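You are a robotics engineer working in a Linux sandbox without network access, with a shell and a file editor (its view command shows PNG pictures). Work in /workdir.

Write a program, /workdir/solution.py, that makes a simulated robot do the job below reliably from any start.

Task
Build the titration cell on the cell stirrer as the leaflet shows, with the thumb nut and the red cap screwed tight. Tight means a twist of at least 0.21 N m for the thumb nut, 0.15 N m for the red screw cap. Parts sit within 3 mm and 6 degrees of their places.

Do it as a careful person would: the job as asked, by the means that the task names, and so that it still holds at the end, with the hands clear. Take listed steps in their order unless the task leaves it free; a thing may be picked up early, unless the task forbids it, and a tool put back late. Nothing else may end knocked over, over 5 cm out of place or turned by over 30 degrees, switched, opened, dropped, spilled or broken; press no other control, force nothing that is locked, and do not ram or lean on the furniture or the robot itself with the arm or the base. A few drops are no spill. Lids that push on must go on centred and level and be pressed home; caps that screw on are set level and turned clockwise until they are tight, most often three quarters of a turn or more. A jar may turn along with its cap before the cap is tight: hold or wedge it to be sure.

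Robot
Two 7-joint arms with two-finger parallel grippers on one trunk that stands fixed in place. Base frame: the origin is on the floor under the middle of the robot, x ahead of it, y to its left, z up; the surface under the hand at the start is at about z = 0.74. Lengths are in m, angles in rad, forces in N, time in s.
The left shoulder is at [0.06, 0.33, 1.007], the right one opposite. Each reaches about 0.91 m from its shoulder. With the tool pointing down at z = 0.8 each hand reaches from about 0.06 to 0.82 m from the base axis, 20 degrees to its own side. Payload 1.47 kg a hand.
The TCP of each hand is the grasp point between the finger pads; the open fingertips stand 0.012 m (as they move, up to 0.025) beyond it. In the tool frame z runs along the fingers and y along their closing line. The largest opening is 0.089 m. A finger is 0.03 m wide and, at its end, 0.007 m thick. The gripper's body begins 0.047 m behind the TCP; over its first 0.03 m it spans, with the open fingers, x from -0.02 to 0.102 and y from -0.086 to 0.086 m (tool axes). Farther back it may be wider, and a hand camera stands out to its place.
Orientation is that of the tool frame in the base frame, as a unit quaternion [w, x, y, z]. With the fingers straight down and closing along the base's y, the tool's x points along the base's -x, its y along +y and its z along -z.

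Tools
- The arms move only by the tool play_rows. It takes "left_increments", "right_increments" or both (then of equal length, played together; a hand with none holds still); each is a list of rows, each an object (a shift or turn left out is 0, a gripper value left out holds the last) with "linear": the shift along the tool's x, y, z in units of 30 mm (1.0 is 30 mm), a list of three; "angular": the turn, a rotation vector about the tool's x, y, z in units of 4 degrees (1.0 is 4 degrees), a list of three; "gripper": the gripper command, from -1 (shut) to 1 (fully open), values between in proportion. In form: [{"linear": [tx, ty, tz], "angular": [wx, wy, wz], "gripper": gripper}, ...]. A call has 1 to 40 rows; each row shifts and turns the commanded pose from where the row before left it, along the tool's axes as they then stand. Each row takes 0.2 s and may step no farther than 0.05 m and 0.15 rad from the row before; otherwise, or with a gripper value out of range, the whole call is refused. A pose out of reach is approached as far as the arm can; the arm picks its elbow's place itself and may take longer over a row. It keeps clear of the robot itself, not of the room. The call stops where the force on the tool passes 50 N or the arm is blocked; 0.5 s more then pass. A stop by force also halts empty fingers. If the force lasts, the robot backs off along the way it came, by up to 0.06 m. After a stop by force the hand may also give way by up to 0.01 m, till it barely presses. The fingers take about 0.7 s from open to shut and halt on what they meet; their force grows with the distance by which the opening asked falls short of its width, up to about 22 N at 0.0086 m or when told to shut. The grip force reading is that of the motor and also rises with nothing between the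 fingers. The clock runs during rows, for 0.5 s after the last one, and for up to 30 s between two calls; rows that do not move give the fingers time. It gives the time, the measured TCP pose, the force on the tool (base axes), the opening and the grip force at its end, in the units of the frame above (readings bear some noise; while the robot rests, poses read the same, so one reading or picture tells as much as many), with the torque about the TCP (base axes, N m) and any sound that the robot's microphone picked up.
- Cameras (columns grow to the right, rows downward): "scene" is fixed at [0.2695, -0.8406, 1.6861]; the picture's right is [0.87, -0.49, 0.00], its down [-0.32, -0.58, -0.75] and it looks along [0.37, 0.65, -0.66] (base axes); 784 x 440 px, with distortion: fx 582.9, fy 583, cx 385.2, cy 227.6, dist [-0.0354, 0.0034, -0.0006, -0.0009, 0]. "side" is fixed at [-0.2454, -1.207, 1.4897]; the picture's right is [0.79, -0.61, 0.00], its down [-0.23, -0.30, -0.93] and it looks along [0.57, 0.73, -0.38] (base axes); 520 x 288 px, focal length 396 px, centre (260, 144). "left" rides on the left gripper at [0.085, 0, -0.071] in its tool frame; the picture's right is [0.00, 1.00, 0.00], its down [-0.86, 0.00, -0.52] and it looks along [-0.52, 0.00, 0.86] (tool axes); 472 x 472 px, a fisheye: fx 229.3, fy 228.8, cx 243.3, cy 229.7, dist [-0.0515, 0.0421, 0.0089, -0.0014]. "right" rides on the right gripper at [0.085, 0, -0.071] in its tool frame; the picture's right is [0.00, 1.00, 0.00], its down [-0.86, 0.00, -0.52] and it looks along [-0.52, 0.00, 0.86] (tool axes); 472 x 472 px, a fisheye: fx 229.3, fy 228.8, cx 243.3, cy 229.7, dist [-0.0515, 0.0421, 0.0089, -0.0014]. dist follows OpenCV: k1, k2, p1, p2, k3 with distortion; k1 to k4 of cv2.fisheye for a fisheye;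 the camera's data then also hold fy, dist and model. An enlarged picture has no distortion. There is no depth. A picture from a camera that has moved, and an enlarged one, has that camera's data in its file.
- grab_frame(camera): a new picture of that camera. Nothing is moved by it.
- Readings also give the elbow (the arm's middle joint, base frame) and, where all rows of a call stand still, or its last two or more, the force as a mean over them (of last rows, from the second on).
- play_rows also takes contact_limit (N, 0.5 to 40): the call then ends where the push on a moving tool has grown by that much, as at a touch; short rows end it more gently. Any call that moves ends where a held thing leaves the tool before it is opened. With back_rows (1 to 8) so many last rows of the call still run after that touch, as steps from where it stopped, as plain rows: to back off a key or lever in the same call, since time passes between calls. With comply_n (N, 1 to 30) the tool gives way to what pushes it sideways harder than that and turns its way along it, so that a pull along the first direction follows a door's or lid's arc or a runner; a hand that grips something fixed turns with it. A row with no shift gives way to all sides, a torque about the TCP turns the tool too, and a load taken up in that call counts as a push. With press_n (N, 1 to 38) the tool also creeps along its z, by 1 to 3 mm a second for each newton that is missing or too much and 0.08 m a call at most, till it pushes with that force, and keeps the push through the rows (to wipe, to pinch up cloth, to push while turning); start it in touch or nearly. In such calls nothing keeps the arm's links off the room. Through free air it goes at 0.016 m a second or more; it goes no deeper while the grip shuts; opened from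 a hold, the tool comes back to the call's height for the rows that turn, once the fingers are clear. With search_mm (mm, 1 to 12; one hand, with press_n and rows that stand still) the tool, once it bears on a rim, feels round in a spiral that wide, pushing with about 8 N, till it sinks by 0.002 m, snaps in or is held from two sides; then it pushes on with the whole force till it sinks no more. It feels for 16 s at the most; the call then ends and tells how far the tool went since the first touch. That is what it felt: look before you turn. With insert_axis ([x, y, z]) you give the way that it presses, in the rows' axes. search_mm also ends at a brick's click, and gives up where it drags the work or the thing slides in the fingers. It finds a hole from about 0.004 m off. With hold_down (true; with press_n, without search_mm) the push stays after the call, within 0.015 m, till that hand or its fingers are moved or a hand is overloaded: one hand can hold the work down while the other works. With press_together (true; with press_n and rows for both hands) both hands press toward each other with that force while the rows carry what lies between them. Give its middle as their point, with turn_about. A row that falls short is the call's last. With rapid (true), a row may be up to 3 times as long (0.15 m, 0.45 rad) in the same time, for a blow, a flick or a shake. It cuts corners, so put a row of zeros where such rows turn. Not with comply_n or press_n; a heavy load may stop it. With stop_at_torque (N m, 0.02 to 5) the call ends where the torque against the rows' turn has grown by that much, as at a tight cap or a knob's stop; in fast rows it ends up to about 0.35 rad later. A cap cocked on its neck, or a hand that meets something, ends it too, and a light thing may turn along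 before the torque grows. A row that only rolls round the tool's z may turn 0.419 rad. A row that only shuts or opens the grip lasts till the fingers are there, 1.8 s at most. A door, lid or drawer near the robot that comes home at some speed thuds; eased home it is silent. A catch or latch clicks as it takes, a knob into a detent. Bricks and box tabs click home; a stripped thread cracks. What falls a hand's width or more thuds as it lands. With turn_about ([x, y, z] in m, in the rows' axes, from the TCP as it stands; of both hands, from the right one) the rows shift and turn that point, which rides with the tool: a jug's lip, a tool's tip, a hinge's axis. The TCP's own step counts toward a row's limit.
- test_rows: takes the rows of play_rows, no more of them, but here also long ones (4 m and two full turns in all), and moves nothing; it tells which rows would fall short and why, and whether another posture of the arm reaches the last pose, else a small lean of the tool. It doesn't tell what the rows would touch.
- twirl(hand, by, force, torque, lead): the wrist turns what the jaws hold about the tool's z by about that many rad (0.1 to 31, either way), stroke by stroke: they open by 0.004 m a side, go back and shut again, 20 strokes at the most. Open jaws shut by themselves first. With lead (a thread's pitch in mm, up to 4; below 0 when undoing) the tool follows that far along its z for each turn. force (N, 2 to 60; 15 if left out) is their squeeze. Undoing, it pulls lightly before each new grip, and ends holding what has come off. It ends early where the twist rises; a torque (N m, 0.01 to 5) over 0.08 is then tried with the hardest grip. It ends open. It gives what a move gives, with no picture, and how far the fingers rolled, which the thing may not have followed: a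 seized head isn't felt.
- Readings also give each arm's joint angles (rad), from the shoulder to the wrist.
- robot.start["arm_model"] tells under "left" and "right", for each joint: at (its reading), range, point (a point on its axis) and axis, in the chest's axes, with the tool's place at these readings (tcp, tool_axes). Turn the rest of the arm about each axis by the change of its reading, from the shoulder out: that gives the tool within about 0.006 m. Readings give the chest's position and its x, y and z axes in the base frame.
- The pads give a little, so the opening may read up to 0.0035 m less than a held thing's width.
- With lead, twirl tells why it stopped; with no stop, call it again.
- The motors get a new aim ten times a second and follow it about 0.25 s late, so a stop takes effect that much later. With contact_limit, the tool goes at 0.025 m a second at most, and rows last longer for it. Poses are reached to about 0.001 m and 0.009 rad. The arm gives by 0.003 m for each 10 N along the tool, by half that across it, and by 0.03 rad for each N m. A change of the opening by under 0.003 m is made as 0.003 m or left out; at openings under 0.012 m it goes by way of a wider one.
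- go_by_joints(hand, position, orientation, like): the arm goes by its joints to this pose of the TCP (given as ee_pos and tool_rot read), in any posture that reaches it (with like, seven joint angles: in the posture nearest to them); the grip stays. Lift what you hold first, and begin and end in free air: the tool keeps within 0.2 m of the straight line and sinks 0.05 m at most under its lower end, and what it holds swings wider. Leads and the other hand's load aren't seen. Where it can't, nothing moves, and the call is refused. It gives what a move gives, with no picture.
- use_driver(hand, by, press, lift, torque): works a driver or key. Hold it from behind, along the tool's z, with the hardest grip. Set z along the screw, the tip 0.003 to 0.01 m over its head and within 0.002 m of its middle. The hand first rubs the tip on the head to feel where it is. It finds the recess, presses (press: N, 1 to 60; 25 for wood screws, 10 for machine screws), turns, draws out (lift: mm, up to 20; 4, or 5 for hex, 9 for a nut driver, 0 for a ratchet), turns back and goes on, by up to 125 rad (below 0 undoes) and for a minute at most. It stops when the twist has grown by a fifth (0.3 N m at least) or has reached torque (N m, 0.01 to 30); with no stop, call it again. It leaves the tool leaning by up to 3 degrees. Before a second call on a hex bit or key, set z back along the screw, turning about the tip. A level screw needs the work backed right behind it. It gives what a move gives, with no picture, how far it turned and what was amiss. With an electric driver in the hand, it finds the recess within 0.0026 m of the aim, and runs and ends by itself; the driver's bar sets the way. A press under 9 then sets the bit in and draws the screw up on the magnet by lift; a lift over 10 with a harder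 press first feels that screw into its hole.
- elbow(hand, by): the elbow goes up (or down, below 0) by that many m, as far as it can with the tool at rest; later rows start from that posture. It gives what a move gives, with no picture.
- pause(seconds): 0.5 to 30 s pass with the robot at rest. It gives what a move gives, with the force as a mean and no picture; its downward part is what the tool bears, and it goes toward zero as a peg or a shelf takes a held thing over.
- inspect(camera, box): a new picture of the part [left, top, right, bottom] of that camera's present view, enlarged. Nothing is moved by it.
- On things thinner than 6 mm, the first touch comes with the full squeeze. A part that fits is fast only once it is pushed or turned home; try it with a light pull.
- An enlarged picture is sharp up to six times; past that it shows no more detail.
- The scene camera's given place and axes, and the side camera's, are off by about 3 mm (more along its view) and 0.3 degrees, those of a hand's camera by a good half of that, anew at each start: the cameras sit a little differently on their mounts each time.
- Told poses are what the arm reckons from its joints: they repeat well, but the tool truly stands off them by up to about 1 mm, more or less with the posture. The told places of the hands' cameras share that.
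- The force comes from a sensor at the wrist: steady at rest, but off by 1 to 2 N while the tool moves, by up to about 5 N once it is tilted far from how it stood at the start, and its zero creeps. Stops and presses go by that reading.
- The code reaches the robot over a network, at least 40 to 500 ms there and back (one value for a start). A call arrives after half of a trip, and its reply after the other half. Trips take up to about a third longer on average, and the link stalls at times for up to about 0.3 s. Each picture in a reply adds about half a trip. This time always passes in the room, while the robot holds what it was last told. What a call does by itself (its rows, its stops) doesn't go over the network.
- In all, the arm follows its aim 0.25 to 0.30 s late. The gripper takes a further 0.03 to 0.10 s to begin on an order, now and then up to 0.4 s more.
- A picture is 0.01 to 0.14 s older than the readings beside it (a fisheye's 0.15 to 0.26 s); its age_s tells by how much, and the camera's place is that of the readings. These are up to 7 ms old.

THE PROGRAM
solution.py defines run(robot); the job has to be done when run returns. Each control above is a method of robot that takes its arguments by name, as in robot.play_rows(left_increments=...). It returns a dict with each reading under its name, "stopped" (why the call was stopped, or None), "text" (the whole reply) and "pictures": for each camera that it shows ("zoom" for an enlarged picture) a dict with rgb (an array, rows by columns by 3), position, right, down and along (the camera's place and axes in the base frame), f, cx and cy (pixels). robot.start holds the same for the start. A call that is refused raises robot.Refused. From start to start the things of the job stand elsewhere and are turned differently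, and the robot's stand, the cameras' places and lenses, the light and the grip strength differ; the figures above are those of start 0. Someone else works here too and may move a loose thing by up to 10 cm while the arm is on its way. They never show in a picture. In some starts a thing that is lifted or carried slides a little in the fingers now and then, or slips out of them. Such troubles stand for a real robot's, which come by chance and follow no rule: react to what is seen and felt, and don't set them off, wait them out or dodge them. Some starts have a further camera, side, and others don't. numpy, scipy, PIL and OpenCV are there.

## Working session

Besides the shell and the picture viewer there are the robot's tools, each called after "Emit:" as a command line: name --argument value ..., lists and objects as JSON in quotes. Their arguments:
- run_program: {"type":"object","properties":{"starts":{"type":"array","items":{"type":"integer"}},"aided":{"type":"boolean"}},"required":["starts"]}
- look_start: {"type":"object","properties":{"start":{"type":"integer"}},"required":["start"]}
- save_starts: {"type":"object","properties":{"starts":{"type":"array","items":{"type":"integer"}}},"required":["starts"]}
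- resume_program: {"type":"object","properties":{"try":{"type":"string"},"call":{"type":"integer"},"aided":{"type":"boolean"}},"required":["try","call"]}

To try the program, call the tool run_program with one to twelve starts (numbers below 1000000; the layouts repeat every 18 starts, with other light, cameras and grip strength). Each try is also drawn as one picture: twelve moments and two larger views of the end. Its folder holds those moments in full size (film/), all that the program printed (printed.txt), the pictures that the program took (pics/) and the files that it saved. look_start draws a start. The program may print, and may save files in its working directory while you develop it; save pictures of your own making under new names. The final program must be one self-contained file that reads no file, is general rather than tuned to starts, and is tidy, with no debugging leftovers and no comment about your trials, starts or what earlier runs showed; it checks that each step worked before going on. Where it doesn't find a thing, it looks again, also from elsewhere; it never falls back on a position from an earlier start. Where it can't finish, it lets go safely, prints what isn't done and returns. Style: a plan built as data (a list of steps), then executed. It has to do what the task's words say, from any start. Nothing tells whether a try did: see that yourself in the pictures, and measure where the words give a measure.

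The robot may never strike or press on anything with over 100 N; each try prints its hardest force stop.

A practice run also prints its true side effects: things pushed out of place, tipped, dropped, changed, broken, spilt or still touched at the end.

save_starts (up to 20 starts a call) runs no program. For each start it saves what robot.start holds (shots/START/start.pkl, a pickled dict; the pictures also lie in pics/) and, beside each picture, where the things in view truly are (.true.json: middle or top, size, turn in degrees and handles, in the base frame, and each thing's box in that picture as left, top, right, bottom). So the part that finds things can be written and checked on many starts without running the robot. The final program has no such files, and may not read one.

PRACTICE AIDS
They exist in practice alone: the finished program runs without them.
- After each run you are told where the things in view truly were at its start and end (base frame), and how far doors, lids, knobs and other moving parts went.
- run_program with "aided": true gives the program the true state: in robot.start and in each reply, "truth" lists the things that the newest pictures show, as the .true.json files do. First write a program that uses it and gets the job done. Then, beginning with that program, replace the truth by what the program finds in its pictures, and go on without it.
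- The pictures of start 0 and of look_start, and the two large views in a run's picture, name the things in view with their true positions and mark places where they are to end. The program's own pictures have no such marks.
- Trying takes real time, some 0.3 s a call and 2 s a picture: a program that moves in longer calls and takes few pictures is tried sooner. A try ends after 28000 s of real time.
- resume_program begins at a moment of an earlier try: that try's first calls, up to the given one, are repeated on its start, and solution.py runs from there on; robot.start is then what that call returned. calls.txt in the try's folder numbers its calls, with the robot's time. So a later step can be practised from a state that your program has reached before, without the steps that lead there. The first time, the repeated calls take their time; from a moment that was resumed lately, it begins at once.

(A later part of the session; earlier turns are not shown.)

```bash
cd /workdir && ls && cat mk.sh && wc -l src/*.py && cat src/a_base.py src/b_parts.py
```

```text
cal1.py
cal2.py
ch1.py
col.py
dev.py
dsc.py
e1.py
e10.py
e11.py
e2.py
e3.py
e4.py
e5.py
e6.py
e7.py
e8.py
e9.py
ed.py
ev.py
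fing.py
fing2.py
fit2.py
fitlid.py
harness.py
lay.py
lg.sh
lidst.py
mk.sh
mkres.py
mo.py
mont.py
ortho.py
p1.py
p2.py
pics
pk.py
prog.py
runs
rv.py
s1.py
s2.py
s3.py
s4.py
s5.py
s6.py
s7.py
s8.py
s9.py
se1.py
se2.py
se3.py
shots
solution.py
solution_safe_0330.py
src
src_bak_0010
src_bak_0200
src_bak_0330
st1.py
st2.py
st3.py
st_a.txt
start0
summ.py
t.py
t1.py
t10.py
t11.py
t12.py
t2.py
t3.py
t4.py
t5.py
t6.py
t7.py
t8.py
t9.py
tc.py
tm.py
tm2.py
tm_a.txt
tm_b.txt
tn.py
tn_a.txt
tn_b.txt
tp.py
tp_a.txt
tp_b.txt
tq.py
tq2.py
tq3.py
tr.py
tr_a.txt
tv.py
tw.py
v
v1.py
x1.py
x10.py
x11.py
x12.py
x13.py
x14.py
x2.py
x3.py
x4.py
x5.py
x6.py
x7.py
x8.py
x9.py
#!/bin/bash
cd /workdir; cat src/[a-z]_*.py > prog.py; if [ "$1" = final ]; then cp prog.py solution.py; else cat prog.py harness.py > solution.py; fi; python -c "import ast;ast.parse(open('solution.py').read())"; wc -l prog.py
   74 src/a_base.py
  181 src/b_parts.py
  130 src/c_vision.py
  237 src/d_hand.py
  293 src/e_room.py
  361 src/f_job.py
  262 src/g_steps.py
 1538 total
"""Builds the titration cell on its stirrer, as the leaflet shows.

Shapes are given in mm in a thing's own frame; all else is in m and rad. A pose is a 4 x 4 matrix in the base frame.
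"""
import itertools
from dataclasses import dataclass
from functools import cache, cached_property

import cv2
import numpy as np
from scipy.spatial.transform import Rotation

MM = 1e-3
UP = np.array([0.0, 0.0, 1.0])
TABLE = 0.74
BENCH = np.array([[0.28, -0.46], [0.92, 0.47]])     # the part of the table where the kit may stand
LEFT_WALL, FRONT_WALL = 0.49, 0.99


class Trouble(Exception):
    """Something did not go as it should have."""


class Refusal(Trouble):
    """The robot would not begin a move."""


# ---------------------------------------------------------------- poses

def pose_of(position=(0.0, 0.0, 0.0), rotvec=(0.0, 0.0, 0.0)):
    """Poses from positions and rotation vectors; either may be an array of them."""
    position, rotvec = np.broadcast_arrays(np.asarray(position, float), np.asarray(rotvec, float))
    pose = np.tile(np.eye(4), position.shape[:-1] + (1, 1))
    pose[..., :3, :3] = Rotation.from_rotvec(rotvec.reshape(-1, 3).copy()).as_matrix().reshape(rotvec.shape + (3,))
    pose[..., :3, 3] = position
    return pose


def spin(angle):
    """Turns about the z axis."""
    return pose_of(rotvec=np.multiply.outer(angle, UP))


def lift(height):
    """Shifts along the z axis."""
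    return pose_of(np.multiply.outer(height, UP))


def attitude(heading, lean):
    """The tool with its camera toward `heading` and its fingers leaning that way from straight down."""
    return spin(heading) @ np.diag([1.0, -1.0, -1.0, 1.0]) @ pose_of(rotvec=np.multiply.outer(lean, [0, 1, 0]))


def carry(pose, points):
    """Points given in the frame of one or more poses, in the outer frame."""
    return points @ np.swapaxes(pose[..., :3, :3], -1, -2).copy() + pose[..., None, :3, 3]


def stands(pose):
    return pose[2, 2] > 0.5


def rotvec_of(pose):
    return Rotation.from_matrix(pose[..., :3, :3]).as_rotvec()


def lattice(low, high, spacing=np.inf):
    """Points that fill the box between two corners; only its corners if no spacing is given."""
    counts = np.maximum(2, np.ceil(np.abs(np.subtract(high, low)) / spacing) + 1).astype(int)
    axes = [np.unique(np.linspace(a, b, n)) for a, b, n in zip(low, high, counts)]
    return np.stack(np.meshgrid(*axes, indexing="ij"), -1).reshape(-1, len(axes))


inverse, norm = np.linalg.inv, np.linalg.norm


# ---------------------------------------------------------------- the kit

FAR = 0.025     # a gap of this size is as good as any
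UPWARD = 3      # a hand at work knows its height this many times better than its place


@dataclass(frozen=True)
class Solid:
    """An upright prism whose outline is a circle or, with `half`, a rounded rectangle."""
    radius: float
    bottom: float
    top: float
    shade: str = ""             # how it stands out in a picture, if it is looked for
    at: tuple = (0, 0)
    half: tuple = (0, 0)
    wall: float = np.inf        # its thickness, if it is a tube
    hole: bool = False

    def outline(self, count):
        """Points round the outline, and the normals there that lead out of the material."""
        angle = (np.arange(count) + 0.5) * 2 * np.pi / count
        ray = np.stack([np.cos(angle), np.sin(angle)], 1)
        if any(self.half):
            ray *= np.add(self.half, self.radius) / np.abs(ray).max(1, keepdims=True)
        core = np.clip(ray, np.negative(self.half), self.half)
        normal = (ray - core) / norm(ray - core, axis=1, keepdims=True)
        return (self.at + core + self.radius * normal) * MM, -normal if self.hole else normal

    def probes(self, eyes, scale, count):
        """For each eye, points just inside and just outside of the edge that it shows against its background."""
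        point, normal = self.outline(count)
        sight = eyes[:, None, :2] - point
        facing = np.clip(4 * (sight * normal).sum(2) / np.hypot(sight[..., 0], sight[..., 1]), -1, 1)
        height = MM * (self.top + self.bottom - facing * (self.top - self.bottom))[..., None] / 2 * UP
        return [np.c_[point + step * normal, np.zeros(count)] + height
                for step in (-min(scale, self.wall * MM / 2), scale)]

    def hull(self, levels=2):
        """Points on its side."""
        return np.concatenate([np.c_[self.outline(20)[0], np.full(20, z * MM)]
                               for z in np.linspace(self.bottom, self.top, levels)])

    def gap(self, points, at_work):
        """Distance of points from it, with the room under it filled in.

        To a hand in transit a tube is filled too; to one at work it is hollow, and gaps over it count for more.
        """
        x, y, z = points.T / MM
        beside = np.hypot(np.maximum(np.abs(x - self.at[0]) - self.half[0], 0),
                          np.maximum(np.abs(y - self.at[1]) - self.half[1], 0)) - self.radius
        over = z - self.top
        if at_work:
            beside, over = np.maximum(beside, -beside - self.wall), UPWARD * over
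        return MM * np.where((beside > 0) & (over > 0), np.hypot(beside, over), np.maximum(beside, over))


@dataclass(frozen=True)
class Grip:
    """The round band by which a part is held: its width, and the heights between which the fingers may lie."""
    width: float
    floor: float
    top: float
    at: tuple = (0, 0)


@dataclass(frozen=True)
class Kind:
    solids: tuple
    grip: Grip = None
    grain: float = 3.0          # the spacing at which a search cannot miss it
    upright: tuple = ()         # of a toppled part: the position and rotation vector of its own frame

    @cached_property
    def frame(self):
        return pose_of(*self.upright)

    @cached_property
    def body(self):
        return [solid for solid in self.solids if not solid.hole]

    @cached_property
    def edges(self):
        return [solid for solid in self.solids if solid.shade]

    @cached_property
    def points(self):
        return np.concatenate([solid.hull(4) for solid in self.body])

    @cached_property
    def corners(self):
        return lattice(self.points.min(0), self.points.max(0))

    @cached_property
    def rim(self):
        """Points on the upper edges by which it is known."""
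        return np.concatenate([solid.hull()[20::2] for solid in self.edges])

    @cached_property
    def height(self):
        return self.points[:, 2].max()

    @cached_property
    def extent(self):
        return norm(self.points[:, :2], axis=1).max()

    @cached_property
    def round(self):
        return not any(any(solid.at + solid.half) for solid in self.solids)

    @cached_property
    def steady(self):
        return self.height < 4 * self.extent

    def gap(self, pose, points, at_work):
        """Distance of points from such a thing, where that is small enough to matter."""
        corners = carry(pose, self.corners)
        (low_x, low_y, _), (high_x, high_y, high_z) = corners.min(0) - FAR, corners.max(0) + FAR
        x, y, z = points.T
        near = np.flatnonzero((x > low_x) & (x < high_x) & (y > low_y) & (y < high_y) & (z < high_z))
        local = carry(inverse(pose).astype(np.float32), points[near])
        gaps = np.full(len(points), FAR, np.float32)
        gaps[near] = np.min([solid.gap(local, at_work) for solid in self.body], 0)
        return gaps


def tube(radius, wall, bottom, top, shade):
    return Solid(radius, bottom, top, shade, wall=wall), Solid(radius - wall, bottom, top, shade, wall=wall, hole=True)


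def toppled(kind, slope, *shades):
    """A part on its side, with its top toward x and `slope` degrees up, and with these shades for its solids."""
    band, turn, solids = max(kind.solids, key=lambda solid: solid.radius), np.radians([0, 90 - slope, 0]), []
    for solid, shade in zip(kind.solids, shades):
        at = (solid.bottom + solid.top - band.bottom - band.top) / 2, 0
        half = (solid.top - solid.bottom) / 2 - 1, solid.radius - 1
        solids += [Solid(1, band.radius - 0.4 * solid.radius, band.radius + 0.4 * solid.radius, shade, at, half),
                   Solid(1, 0, band.radius + solid.radius, "", at, half)]
    frame = pose_of(MM * np.array([(band.bottom - band.top) / 2, 0, band.radius]), turn) @ lift(-band.bottom * MM)
    return Kind(tuple(solids), Grip(kind.grip.width, 1.5, band.radius), 4.0, (frame[:3, 3], turn))


POST, NECK, WIDE_PORT, LEFT_PORT, RIGHT_PORT = (0, 68), (0, -26.4), (0, 20.8), (-25.5, -2.2), (25.5, -2.2)
NARROW_SLEEVE = Kind((Solid(6.6, 0, 12), Solid(9.5, 12, 21, "pale")), Grip(19, 13.2, 21))
KINDS = {
    "stirrer": Kind((*tube(29.2, 5.3, 42, 58, "dark"), Solid(3, 42, 42, "pale", (0, 18), (51, 71)),
                     Solid(3, 0, 40, "", (0, 18), (52, 72)), Solid(7, 42, 141, at=POST), Solid(4, 141, 181, at=POST))),
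    "rack": Kind((Solid(2, 0, 34, "wood", half=(80, 44)),), grain=10),
    "leaflet": Kind((Solid(1, 0, 0, "paper", half=(209, 152)), Solid(15, 0, 15, half=(209, 152))), grain=20),
    "glass": Kind((Solid(22.5, 0, 30, wall=3), Solid(38, 40, 100, wall=3), *tube(38.1, 3.3, 100, 100, "rim")),
                  Grip(76, 72, 100)),
    "disc": Kind((Solid(8, 0, 11), Solid(9.6, 1.7, 10.3, "yellow")), Grip(20, 3, 11), grain=4),
    "lid": Kind((Solid(43.2, 1.5, 18.7, "blue"), Solid(11.2, 15, 34.1, "blue", POST), Solid(9, 19, 41, at=NECK),
                 Solid(2, 10, 19, at=(0, 52), half=(12, 10)), Solid(11.2, 17.5, 20.5, "blue", WIDE_PORT, hole=True),
                 *(Solid(7.1, 17.5, 20.5, "blue", port, hole=True) for port in (LEFT_PORT, RIGHT_PORT))),
                Grip(18, 22, 41, NECK), grain=6),
    "thumb nut": Kind((Solid(9, 0, 4), Solid(13.9, 4, 15.5, "dark")), Grip(28, 2.5, 16), grain=4),
    "septum": Kind((Solid(4.5, 0, 7), Solid(8.6, 7.5, 14.8, "mauve")), Grip(17, 8.2, 15)),
    "red cap": Kind((Solid(13.4, 0.5, 19, "red"), Solid(12, 19, 22)), Grip(27, 5, 20), grain=4),
    "left sleeve": NARROW_SLEEVE,
    "right sleeve": NARROW_SLEEVE,
    "wide sleeve": Kind((Solid(10.6, 0, 12), Solid(13.5, 12, 21, "pale")), Grip(27, 13.2, 21)),
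    "black electrode": Kind((Solid(4.5, 0, 64), Solid(7.6, 65, 94, "dark"), Solid(5, 96, 103, "yellow")),
                            Grip(15, 74, 95)),
    "gas tube": Kind((Solid(4.5, 0, 64), Solid(7.4, 64.7, 89.3, "purple"), Solid(3.3, 90, 100)),
                     Grip(15, 72, 90)),
    "generator": Kind((Solid(8.5, 0, 45), Solid(8.5, 45, 64), Solid(11.8, 64.6, 90, "green")), Grip(24, 72, 90),
                      grain=4),
    "drying tube": Kind((Solid(5.3, 0, 12), Solid(11, 12, 52), Solid(8.5, 52, 62, "pale")), Grip(22, 30, 52)),
}
KINDS.update({f"toppled {name}": toppled(KINDS[name], *lie) for name, lie in {
    "disc": (0, "", "yellow"), "black electrode": (3, "", "dark", "yellow"), "gas tube": (3, "pale", "purple", ""),
    "generator": (3, "", "pale", "green"), "left sleeve": (16, "pale", "pale"), "right sleeve": (16, "pale", "pale"),
    "wide sleeve": (16, "pale", "pale"), "drying tube": (0, "", "orange", "pale"), "septum": (0, "", "mauve")}.items()})
LOOSE = ("stirrer", "rack", "leaflet", "glass", "disc", "lid", "thumb nut", "red cap", "generator")
RACKED = {"wide sleeve": (-60, -26, 22), "left sleeve": (-20, -26, 22), "right sleeve": (20, -26, 22),
          "septum": (60, -26, 27), "drying tube": (-20, 26, 22), "black electrode": (20, 26, 4),
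          "gas tube": (60, 26, 4)}
RACK_TOP, HALF_TURNS = 34 * MM, spin(np.array([0, np.pi]))
LEAFLET_STANCE = pose_of((0, 0, 0.1325), (np.radians(60), 0, 0))
```

```bash
cd /workdir && cat src/c_vision.py
```

```text
# ---------------------------------------------------------------- seeing

# the logarithms of red over green and of blue over green, next to those of the table
HUES = {"blue": (-0.35, 0.51), "red": (1.0, -0.04), "yellow": (0.15, -0.8), "green": (-0.5, -0.26),
        "purple": (0.3, 0.42), "orange": (0.2, -0.2), "wood": (0.11, -0.26)}


class View:
    """An enlarged picture from a hand's camera. `screens` are point sets whose hulls hide what lies behind them."""

    def __init__(self, picture, camera, screens, white=None):
        self.eye, self.focal = camera[:3, 3], picture["f"]
        lens = np.array([[self.focal, 0, picture["cx"]], [0, self.focal, picture["cy"]], [0, 0, 1]])
        self.lens = lens @ inverse(camera)[:3]
        self.open = np.ones(picture["rgb"].shape[:2], np.float32)
        for points in screens:
            pixels = carry(self.lens, points)
            pixels = pixels[pixels[:, 2] > 0.005]
            if len(pixels):
                hull = cv2.convexHull((pixels[:, :2] / pixels[:, 2:]).astype(np.int32))
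                cv2.fillConvexPoly(self.open, hull, 0)
        log = np.log(cv2.GaussianBlur(picture["rgb"].astype(np.float32), (0, 0), 0.8) + 6)
        self.white = np.median(log[:len(log) * 2 // 3], (0, 1)) if white is None else white
        red, green, blue = np.moveaxis(log - self.white, 2, 0)
        self.tint, self.light = (red - green) + 1j * (blue - green), (red + green + blue) / 3
        self.shades = {}

    def shade(self, name, blur):
        """A picture in which what is `name` stands about 1 over its surroundings."""
        if (name, blur) not in self.shades:
            if name in HUES:
                match = self.tint / complex(*HUES[name])
                image = np.clip(match.real - np.abs(match.imag), 0, 1.3)
            elif name == "rim":
                image = 3 * self.light + 8 * self.tint.real - 28 * self.tint.imag
            elif name == "paper":
                ink = np.clip((cv2.blur(self.light, (7, 7)) - self.light - 0.05) / 0.02, 0, 3)
                cream = -cv2.blur(self.tint.imag, (7, 7)) / 0.1
                image = (ink + np.clip(cream, -0.5, 1)) * (cream < 2)
            elif name == "mauve":
                image = -6 * np.abs(self.tint - complex(0.03, 0.125)).clip(0.03)
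            else:
                by_light, by_tint = {"dark": (-1.5, -2.0), "pale": (4.0, -3.0)}[name]
                image = by_light * self.light + by_tint * np.abs(self.tint)
            self.shades[name, blur] = cv2.GaussianBlur(image.astype(np.float32), (0, 0), blur)
        return self.shades[name, blur]

    def sample(self, image, poses, points):
        """An image's values at points (one set for each pose), and whether these are in plain view."""
        u, v, depth = np.moveaxis(carry((self.lens @ poses).astype(np.float32), points.astype(np.float32)), 2, 0)
        u, v = u / np.maximum(depth, 1e-3), v / np.maximum(depth, 1e-3)
        return cv2.remap(image, u, v, cv2.INTER_LINEAR), cv2.remap(self.open, u, v, cv2.INTER_NEAREST)


def likeness(views, edges, poses, scale, count=32):
    """How well the pictures show these edges for each pose, from -1 to 1, judged `scale` to either side of them."""
    total, seen = np.zeros(len(poses)), np.zeros(len(poses))
    for view in views:
        pixels = carry(view.lens, poses[:, :3, 3])
        inside = np.abs(pixels[:, :2] / pixels[:, 2:] - len(view.open) / 2).max(1) < 1.5 * len(view.open)
        chosen = np.flatnonzero(inside & (pixels[:, 2] > 0))
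        for some in np.array_split(chosen, len(chosen) // 20000 + 1) if len(chosen) else ():
            blur = max(0.5, round(0.8 * scale * view.focal / np.median(pixels[chosen, 2])) / 2)
            eye = np.einsum("nji,nj->ni", poses[some, :3, :3], view.eye - poses[some, :3, 3])
            for edge in edges:
                image = view.shade(edge.shade, blur)
                (inner, inner_seen), (outer, outer_seen) = (view.sample(image, poses[some], points)
                                                            for points in edge.probes(eye, scale, count))
                total[some] += (np.tanh(1.5 * (inner - outer)) * inner_seen * outer_seen).sum(1)
                seen[some] += (inner_seen * outer_seen).sum(1)
    return 1.4 * total / (seen + 0.4 * count * len(edges))


def nudged(pose, steps):
    """The pose shifted by steps[:, :3] and turned about its own origin by steps[:, 3:], along the base's axes."""
    poses = pose_of(rotvec=steps[:, 3:]) @ pose
    poses[:, :3, 3] = pose[:3, 3] + steps[:, :3]
    return poses


def ways_on_table(kind):
    return np.eye(6)[:2] if kind.round else np.eye(6)[[0, 1, 5]] / [[1], [1], [kind.extent]]


def refine(views, edges, pose, ways, scales):
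    """Climbs from a pose to the one that the pictures show best; gives it with its likeness."""
    steps = np.array(list(itertools.product((0, -1, 1), repeat=len(ways)))) @ ways
    for scale in scales:
        for stride in (scale / 2, scale / 5, scale / 12):
            for _ in range(6):
                poses = nudged(pose, steps * stride)
                scores = likeness(views, edges, poses, scale)
                pose = poses[scores.argmax()]
                if scores.argmax() == 0:
                    break
    return pose, scores.max()


def search(views, kind, stance, area):
    """The best pose for a thing that stands like `stance` somewhere in an area, with its likeness."""
    grain, edges = kind.grain * MM, kind.edges
    yaws = np.zeros(1) if kind.round else np.arange(-np.pi, np.pi, min(grain / kind.extent * 1.5, 0.2))
    centred = [solid for solid in edges if not any(solid.at + solid.half)]
    places = lattice(*area, grain)
    poses = np.repeat((spin(np.zeros(1) if centred else yaws[yaws < 0]) @ stance)[:, None], len(places), 1)
    poses[..., :2, 3] = places
    scores = np.array([likeness(views, centred or edges, turned, grain, 16 if centred else 32) for turned in poses])
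    scores, found = scores.max(0), []
    for _ in range(6):
        if np.isfinite(scores.max()):
            place = places[scores.argmax()]
            scores[norm(places - place, axis=1) < 3 * grain] = -np.inf
            turned = spin(yaws) @ stance
            turned[:, :2, 3] = place
            best = turned[likeness(views, edges, turned, grain).argmax()]
            found.append(refine(views, edges, best, ways_on_table(kind), (grain, grain / 2)))
    return max(found, key=lambda pair: pair[1])


def stances(name):
    """The names of a part in the ways it may come to rest."""
    return [stance for stance in (name, f"toppled {name}") if stance in KINDS]


def search_fallen(views, name, floor, area):
    """The best likeness for a part that has fallen onto a floor somewhere in an area, with its stance and pose."""
    finds = {stance: search(views, KINDS[stance], lift(floor), area) for stance in stances(name)}
    return max((score, stance, pose) for stance, (pose, score) in finds.items())
```

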